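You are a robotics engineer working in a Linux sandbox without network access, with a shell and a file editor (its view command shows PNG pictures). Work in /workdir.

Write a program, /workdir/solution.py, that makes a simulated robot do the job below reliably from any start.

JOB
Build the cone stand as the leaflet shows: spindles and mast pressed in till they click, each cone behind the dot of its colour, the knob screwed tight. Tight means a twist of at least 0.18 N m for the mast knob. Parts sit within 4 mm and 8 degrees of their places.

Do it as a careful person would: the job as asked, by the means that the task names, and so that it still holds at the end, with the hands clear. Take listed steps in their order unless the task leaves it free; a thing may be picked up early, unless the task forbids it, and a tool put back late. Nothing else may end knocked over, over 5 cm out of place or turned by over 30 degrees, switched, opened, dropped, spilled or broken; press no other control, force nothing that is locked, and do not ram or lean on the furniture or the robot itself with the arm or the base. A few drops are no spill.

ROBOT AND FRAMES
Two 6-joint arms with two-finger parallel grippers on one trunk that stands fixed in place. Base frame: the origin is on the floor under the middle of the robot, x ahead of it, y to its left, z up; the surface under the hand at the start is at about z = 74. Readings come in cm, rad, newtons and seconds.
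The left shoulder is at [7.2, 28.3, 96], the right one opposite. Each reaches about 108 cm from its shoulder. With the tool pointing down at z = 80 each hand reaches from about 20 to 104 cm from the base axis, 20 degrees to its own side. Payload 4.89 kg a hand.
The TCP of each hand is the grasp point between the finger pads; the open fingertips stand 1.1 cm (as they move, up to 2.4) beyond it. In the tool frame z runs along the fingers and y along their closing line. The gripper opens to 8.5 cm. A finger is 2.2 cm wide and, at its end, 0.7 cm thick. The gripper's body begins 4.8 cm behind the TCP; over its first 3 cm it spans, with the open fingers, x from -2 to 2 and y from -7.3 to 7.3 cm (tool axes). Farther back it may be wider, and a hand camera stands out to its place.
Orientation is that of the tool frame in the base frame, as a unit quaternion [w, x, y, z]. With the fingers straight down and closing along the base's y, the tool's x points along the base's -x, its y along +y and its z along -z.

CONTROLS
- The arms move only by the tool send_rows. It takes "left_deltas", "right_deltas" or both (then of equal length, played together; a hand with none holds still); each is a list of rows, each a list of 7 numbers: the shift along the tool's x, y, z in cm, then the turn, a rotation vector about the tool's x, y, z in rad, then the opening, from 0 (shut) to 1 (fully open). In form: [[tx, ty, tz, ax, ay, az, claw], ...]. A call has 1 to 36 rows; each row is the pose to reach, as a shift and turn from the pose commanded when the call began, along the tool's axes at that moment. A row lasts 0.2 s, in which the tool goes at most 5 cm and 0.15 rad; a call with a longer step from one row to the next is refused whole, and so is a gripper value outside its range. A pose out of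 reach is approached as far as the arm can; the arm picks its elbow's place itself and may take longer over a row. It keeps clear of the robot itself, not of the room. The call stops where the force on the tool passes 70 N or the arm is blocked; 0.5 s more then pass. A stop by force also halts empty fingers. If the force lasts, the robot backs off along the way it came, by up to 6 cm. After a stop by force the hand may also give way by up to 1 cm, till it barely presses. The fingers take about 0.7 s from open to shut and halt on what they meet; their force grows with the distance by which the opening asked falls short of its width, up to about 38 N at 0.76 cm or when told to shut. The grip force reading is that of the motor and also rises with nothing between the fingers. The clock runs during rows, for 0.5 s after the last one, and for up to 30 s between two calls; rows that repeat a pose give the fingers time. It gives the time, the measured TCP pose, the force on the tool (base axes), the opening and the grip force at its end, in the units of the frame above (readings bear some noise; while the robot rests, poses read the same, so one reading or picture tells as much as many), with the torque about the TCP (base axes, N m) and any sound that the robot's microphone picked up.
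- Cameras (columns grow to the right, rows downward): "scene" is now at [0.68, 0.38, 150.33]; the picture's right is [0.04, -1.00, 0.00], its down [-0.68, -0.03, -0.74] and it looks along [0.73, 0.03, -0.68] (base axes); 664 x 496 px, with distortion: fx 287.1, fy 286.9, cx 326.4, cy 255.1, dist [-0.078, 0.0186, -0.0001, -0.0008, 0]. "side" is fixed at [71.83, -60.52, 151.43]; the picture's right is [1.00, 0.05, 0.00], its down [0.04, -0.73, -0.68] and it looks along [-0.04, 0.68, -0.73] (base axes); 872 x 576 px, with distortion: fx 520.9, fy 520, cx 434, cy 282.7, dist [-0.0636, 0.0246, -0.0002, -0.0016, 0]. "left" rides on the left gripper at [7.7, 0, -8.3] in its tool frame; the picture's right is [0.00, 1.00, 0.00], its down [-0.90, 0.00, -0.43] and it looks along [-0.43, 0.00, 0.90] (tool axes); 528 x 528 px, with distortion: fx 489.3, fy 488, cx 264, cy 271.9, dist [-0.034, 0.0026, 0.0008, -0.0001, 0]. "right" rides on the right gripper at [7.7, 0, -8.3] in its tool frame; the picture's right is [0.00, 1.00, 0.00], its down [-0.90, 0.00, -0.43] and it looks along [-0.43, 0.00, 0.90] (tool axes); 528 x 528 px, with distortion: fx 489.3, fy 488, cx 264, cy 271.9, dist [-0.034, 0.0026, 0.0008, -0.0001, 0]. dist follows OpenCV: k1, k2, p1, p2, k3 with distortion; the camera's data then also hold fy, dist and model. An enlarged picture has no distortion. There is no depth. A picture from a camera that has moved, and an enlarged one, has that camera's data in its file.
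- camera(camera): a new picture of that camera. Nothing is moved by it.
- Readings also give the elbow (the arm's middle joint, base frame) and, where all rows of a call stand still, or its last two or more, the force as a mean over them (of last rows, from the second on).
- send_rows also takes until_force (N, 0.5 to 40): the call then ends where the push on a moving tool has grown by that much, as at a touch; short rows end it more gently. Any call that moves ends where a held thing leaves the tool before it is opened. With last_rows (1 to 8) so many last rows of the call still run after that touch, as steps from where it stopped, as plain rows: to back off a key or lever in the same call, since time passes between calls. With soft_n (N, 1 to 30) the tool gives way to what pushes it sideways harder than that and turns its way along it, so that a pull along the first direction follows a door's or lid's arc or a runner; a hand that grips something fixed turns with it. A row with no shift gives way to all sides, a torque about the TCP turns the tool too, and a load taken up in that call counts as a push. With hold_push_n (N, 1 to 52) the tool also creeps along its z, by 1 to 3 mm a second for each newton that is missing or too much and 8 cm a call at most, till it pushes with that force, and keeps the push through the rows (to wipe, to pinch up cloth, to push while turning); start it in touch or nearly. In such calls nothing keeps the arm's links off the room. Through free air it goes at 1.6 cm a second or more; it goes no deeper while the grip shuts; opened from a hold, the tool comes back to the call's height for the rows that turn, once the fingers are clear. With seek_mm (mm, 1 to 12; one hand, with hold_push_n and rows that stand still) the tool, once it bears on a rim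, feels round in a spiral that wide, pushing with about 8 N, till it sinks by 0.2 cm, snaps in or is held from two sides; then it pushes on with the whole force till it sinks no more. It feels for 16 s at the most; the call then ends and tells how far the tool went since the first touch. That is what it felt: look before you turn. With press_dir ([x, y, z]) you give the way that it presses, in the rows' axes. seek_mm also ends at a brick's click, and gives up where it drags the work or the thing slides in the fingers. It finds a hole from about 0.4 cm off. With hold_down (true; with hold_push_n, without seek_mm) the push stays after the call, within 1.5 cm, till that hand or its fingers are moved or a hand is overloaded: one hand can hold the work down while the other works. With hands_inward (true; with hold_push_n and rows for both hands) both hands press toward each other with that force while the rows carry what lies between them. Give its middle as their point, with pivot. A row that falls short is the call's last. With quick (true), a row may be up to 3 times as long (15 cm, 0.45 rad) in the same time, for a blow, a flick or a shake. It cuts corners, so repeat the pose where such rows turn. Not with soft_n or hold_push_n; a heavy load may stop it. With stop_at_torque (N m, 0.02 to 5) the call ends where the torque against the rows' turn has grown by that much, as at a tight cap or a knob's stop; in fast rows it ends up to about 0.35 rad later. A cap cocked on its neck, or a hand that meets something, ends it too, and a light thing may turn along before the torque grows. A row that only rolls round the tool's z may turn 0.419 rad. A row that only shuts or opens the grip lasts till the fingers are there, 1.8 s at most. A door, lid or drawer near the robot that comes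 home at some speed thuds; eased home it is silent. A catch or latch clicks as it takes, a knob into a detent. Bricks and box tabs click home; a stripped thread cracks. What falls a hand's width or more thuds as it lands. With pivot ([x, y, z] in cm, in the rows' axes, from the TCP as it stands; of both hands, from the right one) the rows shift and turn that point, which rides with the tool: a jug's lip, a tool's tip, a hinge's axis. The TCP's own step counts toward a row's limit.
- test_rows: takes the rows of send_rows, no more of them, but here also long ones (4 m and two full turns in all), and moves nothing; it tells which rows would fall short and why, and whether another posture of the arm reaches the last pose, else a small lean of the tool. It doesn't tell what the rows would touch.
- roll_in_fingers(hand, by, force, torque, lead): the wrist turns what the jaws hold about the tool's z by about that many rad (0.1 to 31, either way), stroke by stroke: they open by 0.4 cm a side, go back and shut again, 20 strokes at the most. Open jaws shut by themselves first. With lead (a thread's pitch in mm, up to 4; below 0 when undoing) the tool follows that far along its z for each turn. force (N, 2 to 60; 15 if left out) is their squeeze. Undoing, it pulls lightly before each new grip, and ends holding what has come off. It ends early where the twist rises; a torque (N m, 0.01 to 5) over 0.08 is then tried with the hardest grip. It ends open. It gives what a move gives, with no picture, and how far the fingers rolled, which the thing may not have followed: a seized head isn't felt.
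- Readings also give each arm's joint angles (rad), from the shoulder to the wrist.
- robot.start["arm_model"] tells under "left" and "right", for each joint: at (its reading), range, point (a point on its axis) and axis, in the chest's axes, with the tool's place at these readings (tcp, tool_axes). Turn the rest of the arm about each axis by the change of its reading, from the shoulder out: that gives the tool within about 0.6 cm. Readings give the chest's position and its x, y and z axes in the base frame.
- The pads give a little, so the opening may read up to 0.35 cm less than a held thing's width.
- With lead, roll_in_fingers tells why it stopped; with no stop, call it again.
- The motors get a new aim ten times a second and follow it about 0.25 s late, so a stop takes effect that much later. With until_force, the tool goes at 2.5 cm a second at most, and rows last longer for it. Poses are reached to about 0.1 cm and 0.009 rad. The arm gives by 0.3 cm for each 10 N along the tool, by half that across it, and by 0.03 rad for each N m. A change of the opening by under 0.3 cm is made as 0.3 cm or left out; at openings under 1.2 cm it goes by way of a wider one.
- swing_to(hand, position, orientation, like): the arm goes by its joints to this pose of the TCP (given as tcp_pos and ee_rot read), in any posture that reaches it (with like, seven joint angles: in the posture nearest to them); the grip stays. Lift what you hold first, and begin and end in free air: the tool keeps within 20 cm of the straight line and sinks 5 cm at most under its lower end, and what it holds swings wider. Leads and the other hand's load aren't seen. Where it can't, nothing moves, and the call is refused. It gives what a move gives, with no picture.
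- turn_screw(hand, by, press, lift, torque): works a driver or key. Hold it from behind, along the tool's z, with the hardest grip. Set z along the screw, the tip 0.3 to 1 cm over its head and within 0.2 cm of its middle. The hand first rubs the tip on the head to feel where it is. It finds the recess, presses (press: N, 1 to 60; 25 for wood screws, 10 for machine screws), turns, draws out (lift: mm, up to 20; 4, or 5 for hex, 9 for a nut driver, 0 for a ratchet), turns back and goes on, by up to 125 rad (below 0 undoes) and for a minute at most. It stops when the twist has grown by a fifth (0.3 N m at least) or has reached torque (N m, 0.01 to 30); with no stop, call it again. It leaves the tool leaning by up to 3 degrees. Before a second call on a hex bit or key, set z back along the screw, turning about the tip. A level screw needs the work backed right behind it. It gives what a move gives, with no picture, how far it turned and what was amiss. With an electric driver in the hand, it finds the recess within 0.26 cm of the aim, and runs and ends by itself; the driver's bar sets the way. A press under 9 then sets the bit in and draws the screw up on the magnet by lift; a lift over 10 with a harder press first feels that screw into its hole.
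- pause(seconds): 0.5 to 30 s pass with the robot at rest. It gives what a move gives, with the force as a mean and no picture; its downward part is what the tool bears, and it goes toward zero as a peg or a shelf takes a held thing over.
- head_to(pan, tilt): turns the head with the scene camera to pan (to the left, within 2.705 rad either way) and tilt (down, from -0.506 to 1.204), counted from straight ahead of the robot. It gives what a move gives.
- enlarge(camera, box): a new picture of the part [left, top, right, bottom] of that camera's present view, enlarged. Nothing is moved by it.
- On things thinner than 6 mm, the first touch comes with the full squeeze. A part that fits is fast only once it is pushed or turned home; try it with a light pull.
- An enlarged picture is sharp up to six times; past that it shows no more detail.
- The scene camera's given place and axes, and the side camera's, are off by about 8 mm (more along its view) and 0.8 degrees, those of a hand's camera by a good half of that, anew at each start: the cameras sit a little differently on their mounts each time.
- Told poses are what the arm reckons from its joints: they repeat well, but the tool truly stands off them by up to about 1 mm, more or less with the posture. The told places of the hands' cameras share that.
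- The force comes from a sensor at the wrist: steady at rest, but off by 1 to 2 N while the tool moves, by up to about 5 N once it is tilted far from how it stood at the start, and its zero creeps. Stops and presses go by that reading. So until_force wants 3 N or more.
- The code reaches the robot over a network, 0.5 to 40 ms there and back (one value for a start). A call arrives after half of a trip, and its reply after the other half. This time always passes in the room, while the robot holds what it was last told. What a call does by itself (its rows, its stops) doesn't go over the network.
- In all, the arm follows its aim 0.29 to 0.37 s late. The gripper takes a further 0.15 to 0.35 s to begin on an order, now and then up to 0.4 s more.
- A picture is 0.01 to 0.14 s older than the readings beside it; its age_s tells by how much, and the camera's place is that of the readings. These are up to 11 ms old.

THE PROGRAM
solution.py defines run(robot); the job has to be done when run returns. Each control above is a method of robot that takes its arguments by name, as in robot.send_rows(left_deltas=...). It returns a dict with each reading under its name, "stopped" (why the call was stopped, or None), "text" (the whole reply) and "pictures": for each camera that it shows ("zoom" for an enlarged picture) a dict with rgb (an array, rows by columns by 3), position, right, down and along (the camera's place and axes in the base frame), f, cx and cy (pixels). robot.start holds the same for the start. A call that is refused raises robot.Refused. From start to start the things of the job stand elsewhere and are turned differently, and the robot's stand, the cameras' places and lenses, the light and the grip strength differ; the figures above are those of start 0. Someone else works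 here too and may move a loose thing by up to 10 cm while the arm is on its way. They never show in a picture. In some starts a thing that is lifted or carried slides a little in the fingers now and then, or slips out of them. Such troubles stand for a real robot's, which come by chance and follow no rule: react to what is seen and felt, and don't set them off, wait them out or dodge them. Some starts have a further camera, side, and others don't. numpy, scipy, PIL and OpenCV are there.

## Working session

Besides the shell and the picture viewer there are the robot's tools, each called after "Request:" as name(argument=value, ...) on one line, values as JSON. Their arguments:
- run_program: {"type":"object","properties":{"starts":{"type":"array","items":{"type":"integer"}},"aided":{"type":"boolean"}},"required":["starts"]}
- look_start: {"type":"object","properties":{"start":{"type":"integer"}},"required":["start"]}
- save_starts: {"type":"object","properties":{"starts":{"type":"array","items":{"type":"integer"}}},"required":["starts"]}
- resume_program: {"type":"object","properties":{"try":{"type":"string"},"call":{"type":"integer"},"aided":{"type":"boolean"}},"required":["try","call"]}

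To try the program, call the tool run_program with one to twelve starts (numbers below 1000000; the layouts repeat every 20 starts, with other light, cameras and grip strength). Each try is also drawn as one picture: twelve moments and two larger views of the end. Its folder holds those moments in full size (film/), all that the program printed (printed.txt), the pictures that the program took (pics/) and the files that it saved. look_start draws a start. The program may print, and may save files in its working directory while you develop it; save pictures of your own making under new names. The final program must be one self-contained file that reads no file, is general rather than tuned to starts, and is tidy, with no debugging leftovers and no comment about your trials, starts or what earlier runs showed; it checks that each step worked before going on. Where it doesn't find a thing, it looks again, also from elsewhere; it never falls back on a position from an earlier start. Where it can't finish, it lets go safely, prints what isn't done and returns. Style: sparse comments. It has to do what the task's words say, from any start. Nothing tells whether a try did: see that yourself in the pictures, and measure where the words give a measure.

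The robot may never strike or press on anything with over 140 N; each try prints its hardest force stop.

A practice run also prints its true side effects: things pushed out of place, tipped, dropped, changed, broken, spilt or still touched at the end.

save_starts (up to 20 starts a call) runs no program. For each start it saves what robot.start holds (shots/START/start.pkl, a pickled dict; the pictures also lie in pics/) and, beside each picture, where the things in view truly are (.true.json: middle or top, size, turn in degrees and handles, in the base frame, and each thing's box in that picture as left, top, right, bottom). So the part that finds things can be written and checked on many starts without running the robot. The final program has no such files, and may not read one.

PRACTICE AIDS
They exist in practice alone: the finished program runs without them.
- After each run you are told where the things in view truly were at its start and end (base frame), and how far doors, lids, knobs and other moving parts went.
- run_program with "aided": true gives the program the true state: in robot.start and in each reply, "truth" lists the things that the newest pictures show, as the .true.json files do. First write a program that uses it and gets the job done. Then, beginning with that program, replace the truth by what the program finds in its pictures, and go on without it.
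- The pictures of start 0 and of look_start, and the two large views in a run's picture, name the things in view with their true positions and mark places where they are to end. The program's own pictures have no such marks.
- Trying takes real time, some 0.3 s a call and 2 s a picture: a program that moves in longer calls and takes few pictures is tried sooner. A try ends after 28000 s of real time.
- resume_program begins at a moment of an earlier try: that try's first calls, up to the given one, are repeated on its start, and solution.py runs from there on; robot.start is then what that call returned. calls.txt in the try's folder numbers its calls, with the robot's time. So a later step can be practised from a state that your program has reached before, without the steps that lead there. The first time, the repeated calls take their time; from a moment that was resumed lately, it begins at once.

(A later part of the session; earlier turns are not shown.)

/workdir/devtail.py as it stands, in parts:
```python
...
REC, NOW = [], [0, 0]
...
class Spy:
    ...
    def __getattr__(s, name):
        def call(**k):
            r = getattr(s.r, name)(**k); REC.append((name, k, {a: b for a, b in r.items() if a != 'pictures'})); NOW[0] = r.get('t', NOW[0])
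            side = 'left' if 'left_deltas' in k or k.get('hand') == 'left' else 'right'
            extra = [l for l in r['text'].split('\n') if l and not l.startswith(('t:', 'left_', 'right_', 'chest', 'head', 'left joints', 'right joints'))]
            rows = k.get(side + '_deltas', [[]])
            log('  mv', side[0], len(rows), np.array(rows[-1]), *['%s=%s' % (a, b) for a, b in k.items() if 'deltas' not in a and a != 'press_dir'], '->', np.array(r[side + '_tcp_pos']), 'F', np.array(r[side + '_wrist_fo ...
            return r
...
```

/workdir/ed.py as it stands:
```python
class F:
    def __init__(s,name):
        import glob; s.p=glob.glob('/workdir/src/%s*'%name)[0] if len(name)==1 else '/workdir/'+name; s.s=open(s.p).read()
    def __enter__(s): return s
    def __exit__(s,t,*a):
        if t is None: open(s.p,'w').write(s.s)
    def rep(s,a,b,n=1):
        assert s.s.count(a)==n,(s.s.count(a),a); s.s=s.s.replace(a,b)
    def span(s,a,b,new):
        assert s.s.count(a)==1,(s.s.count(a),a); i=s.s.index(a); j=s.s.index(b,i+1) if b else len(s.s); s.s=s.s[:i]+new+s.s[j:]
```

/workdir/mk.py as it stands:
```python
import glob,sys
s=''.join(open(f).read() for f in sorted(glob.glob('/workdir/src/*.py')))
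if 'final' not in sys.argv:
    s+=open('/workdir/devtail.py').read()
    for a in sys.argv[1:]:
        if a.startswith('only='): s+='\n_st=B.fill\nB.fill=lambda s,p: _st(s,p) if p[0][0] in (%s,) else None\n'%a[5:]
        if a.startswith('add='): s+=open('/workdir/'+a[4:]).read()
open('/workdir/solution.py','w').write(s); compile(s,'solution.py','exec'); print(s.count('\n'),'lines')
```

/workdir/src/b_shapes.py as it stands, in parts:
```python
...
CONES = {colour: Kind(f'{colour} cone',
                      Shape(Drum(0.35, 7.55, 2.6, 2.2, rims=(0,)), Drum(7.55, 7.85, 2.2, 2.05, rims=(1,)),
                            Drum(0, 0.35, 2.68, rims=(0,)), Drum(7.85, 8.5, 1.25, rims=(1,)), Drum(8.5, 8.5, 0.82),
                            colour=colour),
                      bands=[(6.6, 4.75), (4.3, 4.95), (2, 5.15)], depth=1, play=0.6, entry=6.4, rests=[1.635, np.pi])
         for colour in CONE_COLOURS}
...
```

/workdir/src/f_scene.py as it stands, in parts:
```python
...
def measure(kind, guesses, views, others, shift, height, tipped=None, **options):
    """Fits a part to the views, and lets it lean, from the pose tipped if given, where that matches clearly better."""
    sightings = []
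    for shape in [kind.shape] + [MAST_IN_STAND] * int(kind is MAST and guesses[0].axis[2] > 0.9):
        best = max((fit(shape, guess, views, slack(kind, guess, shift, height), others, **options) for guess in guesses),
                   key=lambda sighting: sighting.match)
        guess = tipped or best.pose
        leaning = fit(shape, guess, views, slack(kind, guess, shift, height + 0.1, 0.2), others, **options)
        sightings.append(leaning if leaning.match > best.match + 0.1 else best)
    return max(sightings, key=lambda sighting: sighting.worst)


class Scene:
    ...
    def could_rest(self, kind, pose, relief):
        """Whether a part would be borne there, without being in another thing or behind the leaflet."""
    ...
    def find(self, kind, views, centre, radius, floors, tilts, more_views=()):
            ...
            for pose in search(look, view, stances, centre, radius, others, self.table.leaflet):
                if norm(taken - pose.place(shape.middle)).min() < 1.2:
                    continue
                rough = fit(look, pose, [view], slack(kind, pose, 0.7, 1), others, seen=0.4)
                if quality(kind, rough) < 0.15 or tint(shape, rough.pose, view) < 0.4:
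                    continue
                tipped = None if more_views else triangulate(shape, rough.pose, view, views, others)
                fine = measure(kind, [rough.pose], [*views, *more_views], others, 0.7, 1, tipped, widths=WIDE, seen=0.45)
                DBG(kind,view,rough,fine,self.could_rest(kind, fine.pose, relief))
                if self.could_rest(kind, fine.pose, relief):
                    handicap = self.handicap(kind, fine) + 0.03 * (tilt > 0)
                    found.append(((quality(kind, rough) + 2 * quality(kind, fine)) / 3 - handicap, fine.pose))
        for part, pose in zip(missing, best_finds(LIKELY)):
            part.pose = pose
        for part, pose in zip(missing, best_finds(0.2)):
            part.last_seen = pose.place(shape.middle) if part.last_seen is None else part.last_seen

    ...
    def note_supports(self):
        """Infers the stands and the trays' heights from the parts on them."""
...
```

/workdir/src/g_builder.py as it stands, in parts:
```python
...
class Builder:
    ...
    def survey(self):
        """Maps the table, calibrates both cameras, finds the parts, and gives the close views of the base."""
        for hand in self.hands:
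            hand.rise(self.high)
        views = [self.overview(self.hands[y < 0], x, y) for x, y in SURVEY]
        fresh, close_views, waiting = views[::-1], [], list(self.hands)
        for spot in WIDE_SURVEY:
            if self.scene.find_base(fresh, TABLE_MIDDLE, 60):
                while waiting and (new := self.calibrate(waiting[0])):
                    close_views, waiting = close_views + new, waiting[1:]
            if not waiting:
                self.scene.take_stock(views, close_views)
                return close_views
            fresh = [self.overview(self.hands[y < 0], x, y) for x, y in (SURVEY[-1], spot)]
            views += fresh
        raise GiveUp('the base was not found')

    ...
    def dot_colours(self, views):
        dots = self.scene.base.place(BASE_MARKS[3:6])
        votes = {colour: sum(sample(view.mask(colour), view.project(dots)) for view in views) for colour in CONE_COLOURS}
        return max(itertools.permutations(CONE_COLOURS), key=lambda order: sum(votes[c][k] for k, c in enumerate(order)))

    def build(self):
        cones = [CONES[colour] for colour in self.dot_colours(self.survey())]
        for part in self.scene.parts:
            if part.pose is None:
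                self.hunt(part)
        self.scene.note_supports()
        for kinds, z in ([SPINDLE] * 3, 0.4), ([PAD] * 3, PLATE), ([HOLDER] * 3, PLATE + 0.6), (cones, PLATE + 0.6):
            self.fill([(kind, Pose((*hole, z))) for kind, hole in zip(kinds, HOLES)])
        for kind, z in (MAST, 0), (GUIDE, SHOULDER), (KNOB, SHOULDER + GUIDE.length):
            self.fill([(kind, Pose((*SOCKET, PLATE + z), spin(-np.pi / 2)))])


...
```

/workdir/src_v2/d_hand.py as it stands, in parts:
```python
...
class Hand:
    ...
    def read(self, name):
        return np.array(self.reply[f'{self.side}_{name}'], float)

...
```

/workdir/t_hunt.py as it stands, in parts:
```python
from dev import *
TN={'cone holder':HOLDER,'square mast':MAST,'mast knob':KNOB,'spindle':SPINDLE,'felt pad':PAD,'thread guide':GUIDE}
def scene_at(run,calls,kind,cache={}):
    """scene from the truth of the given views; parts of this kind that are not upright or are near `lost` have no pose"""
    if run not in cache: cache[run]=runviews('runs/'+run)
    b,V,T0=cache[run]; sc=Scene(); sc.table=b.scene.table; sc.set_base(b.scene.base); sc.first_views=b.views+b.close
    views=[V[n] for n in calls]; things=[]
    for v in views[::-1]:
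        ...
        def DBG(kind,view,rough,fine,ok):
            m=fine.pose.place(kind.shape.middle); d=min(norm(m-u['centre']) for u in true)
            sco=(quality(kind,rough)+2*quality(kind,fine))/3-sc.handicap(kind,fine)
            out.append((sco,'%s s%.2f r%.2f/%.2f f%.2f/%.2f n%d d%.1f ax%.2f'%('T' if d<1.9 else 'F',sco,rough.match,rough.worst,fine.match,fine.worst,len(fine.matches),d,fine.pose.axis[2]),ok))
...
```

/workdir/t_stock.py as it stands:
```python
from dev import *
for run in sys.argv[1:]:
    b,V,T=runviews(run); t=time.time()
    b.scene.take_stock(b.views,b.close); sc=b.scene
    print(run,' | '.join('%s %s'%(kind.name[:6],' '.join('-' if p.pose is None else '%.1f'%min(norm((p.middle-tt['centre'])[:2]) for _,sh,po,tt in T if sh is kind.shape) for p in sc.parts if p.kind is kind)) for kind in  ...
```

View /workdir/v/a.png

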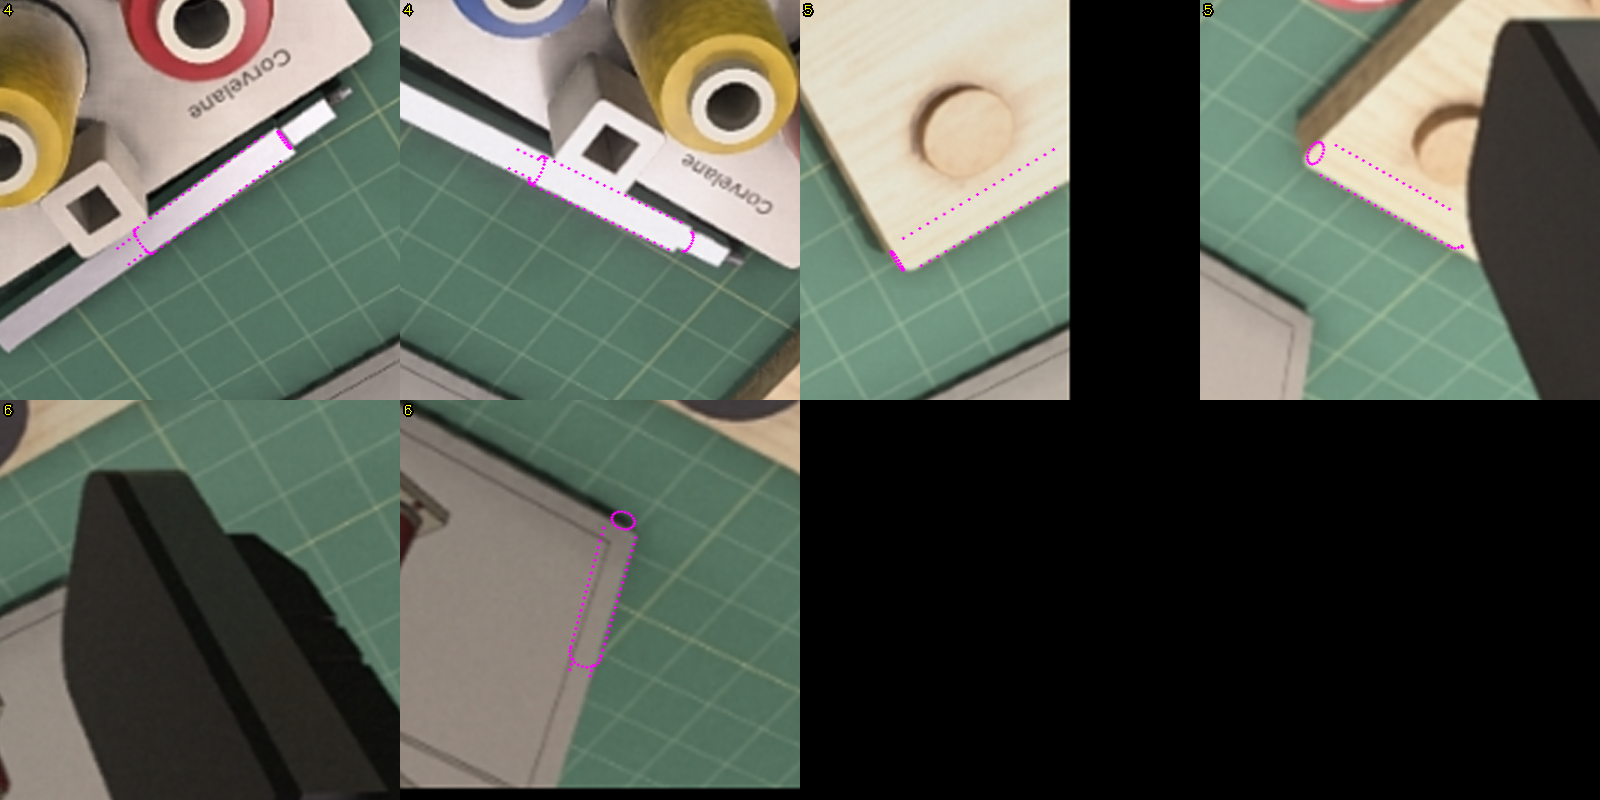

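```bash
cd /workdir && python3 - <<'E'
from ed import F
with F('f') as f:
    f.rep("        sightings.append(leaning if leaning.match > best.match + 0.1 else best)\n","""        gain = leaning.match + leaning.worst - best.match - best.worst
        sightings.append(leaning if gain > (0.1 if tipped else 0.2) else best)
""")
    f.rep("                DBG(kind,view,rough,fine,self.could_rest(kind, fine.pose, relief))\n","")
with F('g') as f:
    f.rep('''finds the parts, and gives the close views of the base."""''','''finds the parts, and gives its views."""''')
    f.rep("                return close_views\n","                return views, close_views\n")
    f.rep("""        cones = [CONES[colour] for colour in self.dot_colours(self.survey())]
""","""        views, close_views = self.survey()
        cones = [CONES[colour] for colour in self.dot_colours(close_views)]
""")
    f.rep("        self.scene.note_supports()\n","        self.scene.note_supports()\n        self.scene.first_views = views + close_views\n")
with F('t_hunt.py') as f:
    f.rep("from dev import *\n","""from dev import *
import dev
_s=open('/workdir/src/f_scene.py').read(); _k="                if self.could_rest(kind, fine.pose, relief):\\n"; assert _k in _s
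exec(_s.replace(_k,"                DBG(kind,view,rough,fine,self.could_rest(kind, fine.pose, relief))\\n"+_k),dev.__dict__); Scene=dev.Scene
""")
E
ls runs; (python3 t_plan.py 0 1 2 3 4 5 8 9 > /tmp/o1 2>&1 &) ; python3 t_plan.py 11 13 16 18;  python3 t_stock.py runs/020_start6 runs/020_start10 runs/018_start16 $(ls -d runs/019*); sleep 20; cat /tmp/o1
```

```text
002_start0
003_start0
004_start0
004_start7
005_start7
006_start7
007_start7
008_start7
009_start7
010_start7
011_start7
012_start16
012_start7
013_start0
013_start1
013_start11
013_start13
013_start16
013_start18
013_start2
013_start3
013_start4
013_start5
013_start8
013_start9
014_start16
014_start7
015_start0
015_start7
016_start7
017_start11
017_start16
018_start11
018_start16
019_start16
019_start7
020_start10
020_start6
021_start10
021_start6
11 red co 0.1 | yellow 0.2 | blue c 0.0 | mast 0.2 | felt p 0.1 0.1 0.1 | spindl 0.1 0.1 0.1 | cone h 0.1 0.1 0.1 | thread 0.1 | knob 0.1 4
    27s | spL y-0 t0.00 c0.7 | spL y-0 t0.00 c0.8 | spL y0 t0.00 c0.9 | feL y0 t0.00 c2.6 | feL y0 t0.00 c2.7 | feL y0 t0.00 c2.8 | coL y0 t0.00 c0.8 | co*standL y-3 t1.10 c4.2 l0.2 | coL y75 t0.00 c1.3 | reR y15 t0.00 c0.8 | yeR y-45 t0.00 c1.4 | blR y15 t0.00 c0.7 | maR y-2 t0.00 c0.8 | thR y88 t0.00 c1.0 | knR y0 t0.00 c0.7 6s
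13 red co 0.1 | yellow 0.2 | blue c 0.0 | mast 0.1 | felt p 0.1 0.0 0.1 | spindl 0.1 0.0 0.0 | cone h 0.1 0.1 0.1 | thread 0.0 | knob 0.0 4
    12s | spL y15 t0.00 c0.7 | spL y15 t0.00 c0.6 | spL y15 t0.00 c0.8 | feL y0 t0.00 c2.6 | feL y-0 t0.00N c2.5 | feL y0 t0.00 c2.7 | coL y0 t0.00 c0.7 | coL y90 t0.00 c6.7 | coL y60 t0.00 c0.9 | reR y-15 t0.00 c0.9 | yeR y-30 t0.00 c1.3 | blR y-15 t0.00 c0.8 | maR y2 t0.00 c0.8 | thR y93 t0.00 c0.9 | knR y15 t0.00 c0.6 7s
16 red co 0.1 | yellow 0.2 | blue c 0.1 | mast 0.2 | felt p 0.1 0.1 0.1 | spindl 0.0 0.1 0.1 | cone h 0.1 0.1 0.1 | thread 0.1 | knob 0.1 4
    41s | spL y-0 t0.00 c0.6 | spL y0 t0.00 c0.7 | spL y0 t0.00 c0.5 | feL y-15 t0.00 c2.6 | feL y-15 t0.00N c2.6 | feL y-15 t0.00 c2.5 | coL y-0 t0.00 c0.6 | co*layL y-24 t1.73 c1.6 | co*standL y66 t0.63 c6.6 l0.2 | reR y15 t0.00 c0.6 | yeR y-30 t0.00 c1.2 | blR y15 t0.00 c0.5 | maR y1 t0.00 c0.7 | thR y89 t0.00 c0.8 | knR y0 t0.00 c0.5 7s
18 red co 0.1 | yellow 0.1 | blue c 0.2 | mast 0.1 | felt p 0.1 0.1 0.1 | spindl 0.1 0.0 0.1 | cone h 0.1 0.2 0.1 | thread 0.2 | knob 0.1 4
    25s | spL y-0 t0.00 c0.7 | spL y-0 t0.00 c0.7 | spL y15 t0.00 c0.6 | feL y0 t0.00 c2.6 | feL y0 t0.00N c2.7 | feL y0 t0.00 c2.5 | coL y0 t0.00 c0.6 | coL y30 t0.00 c0.8 | coL y15 t0.00 c0.8 | reR y15 t0.00 c0.7 | yeR y-30 t0.00 c1.3 | blR y15 t0.00 c0.6 | maR y7 t0.00 c0.8 | thR y96 t0.00 c0.9 | knR y0 t0.00 c0.6 8s
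runs/020_start6 red co 0.1 | yellow 0.2 | blue c 0.0 | mast 0.1 | felt p 0.2 0.1 0.1 | spindl 0.1 0.0 0.6 | cone h 0.0 0.1 0.1 | thread 0.1 | knob 0.0 0 17s
runs/020_start10 red co 0.0 | yellow 0.0 | blue c 0.1 | mast 0.1 | felt p 0.0 0.1 0.1 | spindl 0.0 0.0 0.0 | cone h 0.1 0.1 0.2 | thread 0.1 | knob 0.3 0 34s
runs/018_start16 red co 0.1 | yellow 0.2 | blue c 0.1 | mast 0.1 | felt p 0.1 0.1 0.1 | spindl 0.1 0.0 0.2 | cone h 0.1 0.2 0.0 | thread 0.1 | knob 0.1 0 34s
0 red co 0.1 | yellow 0.2 | blue c 0.1 | mast 0.1 | felt p 0.1 0.1 0.1 | spindl 0.0 0.0 0.1 | cone h 0.0 0.1 0.0 | thread 0.2 | knob 0.1 4
    15s | spL y15 t0.00 c0.8 | spL y15 t0.00 c0.7 | spL y-0 t0.00 c0.9 | feL y0 t0.00 c2.7 | feL y0 t0.00N c2.6 | feL y0 t0.00 c2.8 | coL y0 t0.30 c2.6 | coL y-0 t0.00 c0.8 | coL y0 t0.00 c1.0 | reL y-30 t0.15 c1.7 | yeR y-30 t0.00 c1.4 | blR y15 t0.00 c0.7 | maR y1 t0.15 c1.6 | thR y92 t0.15 c1.8 | knL y-30 t0.00 c1.2 6s
1 red co 0.1 | yellow 0.2 | blue c 0.1 | mast 0.2 | felt p 0.1 0.1 0.1 | spindl 0.1 0.2 0.1 | cone h 0.1 0.0 0.1 | thread 0.1 | knob 0.1 4
    11s | spL y-0 t0.00 c0.7 | spL y-0 t0.00 c0.6 | spL y0 t0.00 c0.7 | feL y-15 t0.00 c2.6 | feL y-15 t0.00N c2.5 | feL y-15 t0.00 c2.7 | coR y-0 t0.00 c0.7 | coL y-0 t0.00 c0.7 | coL y45 t0.00 c0.9 | reR y-0 t0.00 c0.7 | yeR y-60 t0.00 c1.3 | blR y0 t0.00 c0.6 | maR y-5 t0.00 c0.8 | thR y86 t0.00 c0.9 | knR y-0 t0.00 c0.6 7s
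2 red co 0.0 | yellow 0.1 | blue c 0.1 | mast 0.1 | felt p 0.1 0.1 0.1 | spindl 0.2 0.1 0.1 | cone h 0.1 0.2 0.0 | thread 0.1 | knob 0.1 4
    14s | spL y-0 t0.00 c0.7 | spL y0 t0.00 c0.8 | spR y45 t0.00 c1.1 | feL y-15 t0.00 c2.7 | feL y-15 t0.00N c2.7 | feR y30 t0.00 c2.7 | coL y-15 t0.00 c0.8 | coL y0 t0.00 c0.7 | coL y-0 t0.15 c1.6 | reR y-0 t0.00 c0.7 | yeR y-30 t0.00 c1.3 | blR y0 t0.00 c0.6 | maR y-2 t0.00 c0.8 | thR y90 t0.00 c1.0 | knR y-15 t0.00 c0.6 8s
3 red co 0.0 | yellow 0.1 | blue c 0.0 | mast 0.1 | felt p 0.1 0.1 0.1 | spindl 0.0 0.0 0.1 | cone h 0.1 0.1 0.1 | thread 0.1 | knob 0.1 4
    16s | spL y0 t0.00 c0.7 | spL y0 t0.00 c0.6 | spL y0 t0.00 c0.8 | feL y-15 t0.00 c2.7 | feL y-15 t0.00N c2.6 | feL y-15 t0.00 c2.8 | coL y0 t0.00 c1.0 | coL y-0 t0.00 c0.7 | coL y0 t0.00 c1.3 | reR y-0 t0.00 c0.7 | yeR y-30 t0.00 c1.3 | blR y0 t0.00 c0.7 | maR y-3 t0.00 c0.8 | thR y90 t0.00 c1.0 | knR y0 t0.00 c0.6 6s
4 red co 0.1 | yellow 0.1 | blue c 0.1 | mast 0.1 | felt p 0.2 0.2 0.1 | spindl 0.1 0.1 0.1 | cone h 0.2 0.1 0.2 | thread 0.0 | knob 0.1 4
    14s | spL y-0 t0.00 c0.6 | spL y-0 t0.00 c0.7 | spL y-0 t0.00 c0.8 | feL y-15 t0.00 c2.6 | feL y-15 t0.00N c2.7 | feL y-15 t0.00 c2.7 | coL y-0 t0.00 c0.7 | coL y0 t0.00 c0.7 | coL y0 t0.00 c2.8 | reR y-0 t0.00 c0.7 | yeR y-30 t0.00 c1.3 | blR y-0 t0.00 c0.6 | maR y2 t0.00 c0.8 | thR y93 t0.00 c0.9 | knR y-0 t0.00 c0.6 7s
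5 red co 0.1 | yellow 0.1 | blue c 0.1 | mast 0.4 | felt p 0.1 0.1 0.1 | spindl 0.1 0.2 0.1 | cone h 0.1 0.2 0.1 | thread 0.0 | knob 0.1 4
    39s | spL y0 t0.00 c0.8 | spL y-0 t0.00 c0.7 | spL y0 t0.15 c1.6 | feL y-15 t0.00 c2.7 | feR y30 t0.00N c2.7 | feR y30 t0.15 c4.0 l0.0 | coR y0 t0.00 c1.6 | coL y-15 t0.00 c0.8 | coL y-30 t0.30 c2.9 | reR y0 t0.00 c0.8 | yeR y-30 t0.00 c1.3 | blR y0 t0.00 c0.7 | maR y5 t0.00 c0.9 | thR y92 t0.00 c1.0 | knR y-15 t0.00 c0.7 8s
8 red co 0.1 | yellow 0.0 | blue c 0.1 | mast 0.1 | felt p 0.1 0.1 0.1 | spindl 0.1 0.1 0.1 | cone h 0.1 0.1 0.1 | thread 0.1 | knob 0.1 4
    22s | spL y0 t0.00 c0.6 | spL y0 t0.00 c0.6 | spL y0 t0.00 c0.7 | feL y-15 t0.00 c2.5 | feL y-15 t0.00 c2.6 | feL y-15 t0.00 c2.7 | coL y-15 t0.00 c0.7 | coL y-30 t0.00 c0.6 | coL y75 t0.00 c0.8 | reR y0 t0.00 c0.6 | yeR y-45 t0.00 c1.2 | blR y-0 t0.00 c0.5 | maR y-5 t0.00 c0.7 | thR y86 t0.00 c0.8 | knR y-15 t0.00 c0.5 8s
9 red co 0.1 | yellow 0.1 | blue c 0.1 | mast 0.1 | felt p 0.0 0.1 0.1 | spindl 0.0 0.1 0.1 | cone h 0.1 0.1 0.1 | thread 0.1 | knob 0.1 4
    18s | spL y-0 t0.00 c0.7 | spL y0 t0.00 c0.7 | spL y-0 t0.00 c0.6 | feL y0 t0.00 c2.6 | feL y0 t0.00N c2.7 | feL y0 t0.00 c2.5 | coL y0 t0.00 c0.7 | coL y0 t0.00 c0.5 | coL y75 t0.00 c1.1 | reR y15 t0.00 c0.7 | yeR y-30 t0.00 c1.3 | blR y15 t0.00 c0.6 | maR y5 t0.00 c0.8 | thR y96 t0.00 c0.9 | knR y0 t0.00 c0.6 10sTraceback (most recent call last):
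  File "/workdir/t_stock.py", line 3, in <module>
    b,V,T=runviews(run); t=time.time()
          ~~~~~~~~^^^^^
  File "/workdir/dev.py", line 67, in runviews
    b.survey()
    ~~~~~~~~^^
  File "/workdir/src/g_builder.py", line 75, in survey
    hand.rise(self.high)
    ~~~~~~~~~^^^^^^^^^^^
  File "/workdir/src/d_hand.py", line 131, in rise
    self.go(self.pose.at_height(z))
    ~~~~~~~^^^^^^^^^^^^^^^^^^^^^^^^
  File "/workdir/src/d_hand.py", line 116, in go
    raise Trouble(f'the {self.side} hand does not get where it should')
dev.Trouble: the left hand does not get where it should
```

```bash
cd /workdir && python3 - <<'E'
from ed import F
with F('devtail.py') as f:
    f.rep("        def call(**k):\n","        def call(**k):\n            if NOW[0] > globals().get('CAP', 1500): raise SystemError('time cap')\n")
E
python3 mk.py && rm -rf src_v3 && cp -r src src_v3
```

```text
1723 lines
```

Request:
run_program(starts=[0,5], aided=true)

```text
start 0: the program ran to its end; ended at 736 s after 383 calls; force stops 0; side effects: none; picture: runs/022_start0/film.png
truly, at the start (base frame, cm): cone stand base middle [78.7, 5.8, 76.8], turned -102.0 degrees; felt pad middle [70.6, 26.5, 76.8], turned -93.0 degrees; cone holder middle [63.3, 33.1, 75.5], turned 1.0 degrees; felt pad middle [79.1, 26.0, 76.8], turned -93.0 degrees; cone holder middle [79.6, 34.0, 77.2], turned -93.0 degrees; felt pad middle [87.6, 25.5, 76.8], turned -93.0 degrees; cone holder middle [92.4, 0.5, 75.5], turned 61.0 degrees; embroidery cone middle [77.5, -12.7, 79.0], turned -88.0 degrees; embroidery cone middle [86.3, -12.3, 79.0], turned -88.0 degrees; embroidery cone middle [68.7, -13.0, 79.0], turned -88.0 degrees; thread guide middle [78.1, -28.3, 75.9],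 turned 2.0 degrees; spindle middle [71.5, 40.3, 78.6], turned -93.0 degrees; spindle middle [80.0, 39.8, 78.6], turned -93.0 degrees; spindle middle [88.4, 39.3, 78.6], turned -93.0 degrees; square mast middle [87.8, -19.6, 83.8], turned -88.0 degrees; mast knob middle [68.9, -22.3, 75.6], turned -88.0 degrees
truly, at the end (base frame, cm): cone stand base middle [78.7, 5.8, 76.8], turned -102.0 degrees; felt pad middle [77.4, 6.0, 75.9], turned -136.0 degrees; cone holder middle [75.9, -1.3, 77.7], turned -56.0 degrees; felt pad middle [78.9, 13.4, 75.9], turned -151.0 degrees; cone holder middle [77.4, 6.1, 77.7], turned -105.0 degrees; felt pad middle [75.9, -1.3, 75.9], turned 178.0 degrees; cone holder middle [78.9, 13.4, 77.7], turned 9.0 degrees; embroidery cone middle [79.0, 13.4, 80.4], turned -70.0 degrees; embroidery cone middle [77.4, 6.1, 80.4], turned -10.0 degrees; embroidery cone middle [75.9, -1.3, 80.4], turned -55.0 degrees; thread guide middle [80.1, 5.5, 91.7], turned -103.0 degrees; spindle middle [77.3, 6.1, 78.5], turned -120.0 degrees; spindle middle [78.9, 13.4, 78.5], turned -120.0 degrees; spindle middle [75.8, -1.3, 78.5], turned -120.0 degrees; square mast middle [82.4, 5.0, 84.7], turned -101.0 degrees; mast knob middle [82.4, 5.0, 93.6], turned 52.0 degrees

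start 5: the program ran to its end; ended at 702 s after 374 calls; force stops 0; side effects: none; picture: runs/022_start5/film.png
truly, at the start (base frame, cm): cone stand base middle [77.4, -13.8, 76.8], turned -102.0 degrees; felt pad middle [69.5, 6.9, 76.8], turned -95.0 degrees; cone holder middle [88.8, -7.4, 75.5], turned -178.0 degrees; felt pad middle [78.0, 6.2, 76.8], turned -95.0 degrees; cone holder middle [78.7, 14.2, 77.2], turned -95.0 degrees; felt pad middle [86.5, 5.5, 76.8], turned -95.0 degrees; cone holder middle [97.0, 13.2, 75.5], turned 165.0 degrees; embroidery cone middle [80.2, -33.2, 79.0], turned -88.0 degrees; embroidery cone middle [89.0, -33.0, 79.0], turned -88.0 degrees; embroidery cone middle [71.4, -33.5, 79.0], turned -88.0 degrees; thread guide middle [80.6, -48.9, 75.9], turned 2.0 degrees; spindle middle [70.7, 20.7, 78.6], turned -95.0 degrees; spindle middle [79.2, 19.9, 78.6], turned -95.0 degrees; spindle middle [87.6, 19.2, 78.6], turned -95.0 degrees; square mast middle [90.4, -40.2, 83.8], turned -88.0 degrees; mast knob middle [71.5, -42.8, 75.6], turned -88.0 degrees
truly, at the end (base frame, cm): cone stand base middle [77.4, -13.8, 76.8], turned -102.0 degrees; felt pad middle [76.1, -13.5, 75.9], turned -108.0 degrees; cone holder middle [77.7, -6.2, 77.7], turned -145.0 degrees; felt pad middle [77.6, -6.2, 75.9], turned -136.0 degrees; cone holder middle [76.1, -13.5, 77.7], turned 118.0 degrees; felt pad middle [74.5, -20.9, 75.9], turned -64.0 degrees; cone holder middle [74.5, -20.9, 77.7], turned 93.0 degrees; embroidery cone middle [77.7, -6.1, 80.4], turned -70.0 degrees; embroidery cone middle [76.1, -13.5, 80.4], turned -10.0 degrees; embroidery cone middle [74.6, -20.8, 80.4], turned -40.0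 degrees; thread guide middle [78.8, -14.1, 91.7], turned -102.0 degrees; spindle middle [76.1, -13.5, 78.5], turned -123.0 degrees; spindle middle [77.6, -6.2, 78.5], turned -123.0 degrees; spindle middle [74.5, -20.9, 78.5], turned -138.0 degrees; square mast middle [81.2, -14.6, 84.7], turned -102.0 degrees; mast knob middle [81.1, -14.6, 93.6], turned 71.0 degrees
```

```bash
cd /workdir; for r in 022_start0 022_start5; do echo == $r; ./lg $r '!!|insert|sits|tighten|push_home|is_fast|real|hunt|DONE' 140; done
```

```text
== 022_start0
 55 113.3 insert True try0 left-0.02 ['snap']
 59 117.9 sits True m[0.54] w[0.37] off[ 0.12 0. -0.11]
 59 117.9 finish ==== DONE spindle
 74 144.8 insert True try0 left0.02 ['snap']
 78 149.3 sits True m[0.48] w[0.44] off[-0.01 -0.03 0.07]
 78 149.3 finish ==== DONE spindle
 96 181.0 insert True try0 left0.02 ['snap']
100 185.5 sits True m[0.54] w[0.4] off[-0.02 -0.02 0.05]
100 185.5 finish ==== DONE spindle
114 212.9 insert True try0 left0.60 []
117 215.9 sits True m[0.6] w[0.53] off[0 0.04 -0.03]
117 215.9 finish ==== DONE felt pad
132 244.7 insert True try0 left0.52 []
135 247.4 sits True m[0.74] w[0.59] off[-0.04 0 0.06]
135 247.4 finish ==== DONE felt pad
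150 277.2 insert True try0 left0.69 []
153 280.0 sits True m[0.69] w[0.58] off[0.03 0.09 0.04]
153 280.0 finish ==== DONE felt pad
168 310.8 insert True try0 left0.01 []
171 313.6 sits True m[0.59] w[0.51] off[-0.08 0.05 0.08]
171 313.6 finish ==== DONE cone holder
184 339.1 insert True try0 left-0.04 []
187 342.4 sits True m[0.59] w[0.45] off[-0.02 0.03 0.11]
187 342.4 finish ==== DONE cone holder
200 369.2 insert True try0 left-0.03 []
203 372.8 sits True m[0.65] w[0.51] off[0.03 0.02 0.12]
203 372.8 finish ==== DONE cone holder
219 408.2 insert True try0 left0.10 []
222 411.8 sits True m[0.67] w[0.65] off[0.07 0.03 0.18]
222 411.8 finish ==== DONE red cone
235 437.7 insert True try0 left0.12 []
238 440.7 sits True m[0.65] w[0.64] off[0.04 0.03 0.14]
238 440.7 finish ==== DONE yellow cone
250 463.9 insert True try0 left-0.02 []
253 466.7 sits True m[0.68] w[0.67] off[ 0.05 -0.02 0.14]
253 466.7 finish ==== DONE blue cone
269 496.9 insert True try0 left0.11 ['snap']
273 502.0 sits True m[0.62] w[0.57] off[-0.03 0.02 0.01]
273 502.0 finish ==== DONE mast
285 528.9 insert True try0 left-0.00 []
288 532.3 sits True m[0.5] w[0.36] off[-0.07 0 0.04]
288 532.3 finish ==== DONE thread guide
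307 580.4 is_fast False
307 580.4 insert False try0 left1.37 []
317 615.4 is_fast True
317 615.4 insert True try1 left0.04 []
372 716.0 tighten (np.float64(5.4), np.float64(0.1725))
379 727.0 tighten (np.float64(0.32799999999999996), np.float64(0.315))
382 729.7 sits True m[0.47] w[0.45] off[-0.04 0.04 -0.1 ]
382 729.7 finish ==== DONE knob
383 735.6 real 1340 cpu 34
== 022_start5
 54 122.2 insert True try0 left0.06 ['snap']
 58 126.6 sits True m[0.53] w[0.46] off[ 0.01 0 0.11]
 58 126.6 finish ==== DONE spindle
 73 153.0 insert True try0 left0.07 ['snap']
 77 157.3 sits True m[0.47] w[0.41] off[0. 0. 0.07]
 77 157.3 finish ==== DONE spindle
 95 187.8 insert True try0 left0.11 ['snap']
 99 192.2 sits True m[0.45] w[0.4] off[0 -0.03 0.05]
 99 192.2 finish ==== DONE spindle
113 219.0 insert True try0 left0.60 []
116 221.7 sits True m[0.62] w[0.55] off[ 0. 0. -0.06]
116 221.7 finish ==== DONE felt pad
132 258.6 insert True try0 left0.60 []
135 261.4 sits True m[0.6] w[0.47] off[ 0.02 0.02 -0.03]
135 261.4 finish ==== DONE felt pad
151 291.1 insert True try0 left0.63 []
154 293.8 sits True m[0.66] w[0.64] off[-0.06 -0.09 0.05]
154 293.8 finish ==== DONE felt pad
169 322.4 insert True try0 left0.08 []
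172 325.1 sits True m[0.67] w[0.51] off[ 0.01 -0.01 0.15]
172 325.1 finish ==== DONE cone holder
187 360.1 insert True try0 left0.01 []
190 362.9 sits True m[0.66] w[0.58] off[0.07 0.06 0.15]
190 362.9 finish ==== DONE cone holder
205 394.9 insert True try0 left-0.06 []
208 397.7 sits True m[0.65] w[0.52] off[-0.04 0.04 0.07]
208 397.7 finish ==== DONE cone holder
226 434.7 insert True try0 left0.17 []
229 437.6 sits True m[0.64] w[0.62] off[0.06 0.07 0.2 ]
229 437.6 finish ==== DONE red cone
242 463.2 insert True try0 left0.11 []
245 465.9 sits True m[0.64] w[0.6] off[ 0.05 -0.01 0.12]
245 465.9 finish ==== DONE yellow cone
257 489.2 insert True try0 left0.07 []
260 491.9 sits True m[0.68] w[0.66] off[0.07 0.02 0.13]
260 491.9 finish ==== DONE blue cone
276 521.7 insert True try0 left0.11 ['snap']
280 526.3 sits True m[0.63] w[0.62] off[-0.01 -0.01 -0.05]
280 526.3 finish ==== DONE mast
293 552.8 insert True try0 left-0.07 []
296 555.5 sits True m[0.43] w[0.41] off[-0.01 -0.03 -0.05]
296 555.5 finish ==== DONE thread guide
312 592.3 is_fast True
312 592.3 insert True try0 left0.52 []
370 693.3 tighten (np.float64(5.211999999999999), np.float64(0.25))
373 696.0 sits True m[0.35] w[0.3] off[-0.04 0.02 -0.05]
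373 696.0 finish ==== DONE knob
374 701.6 real 1221 cpu 43
```

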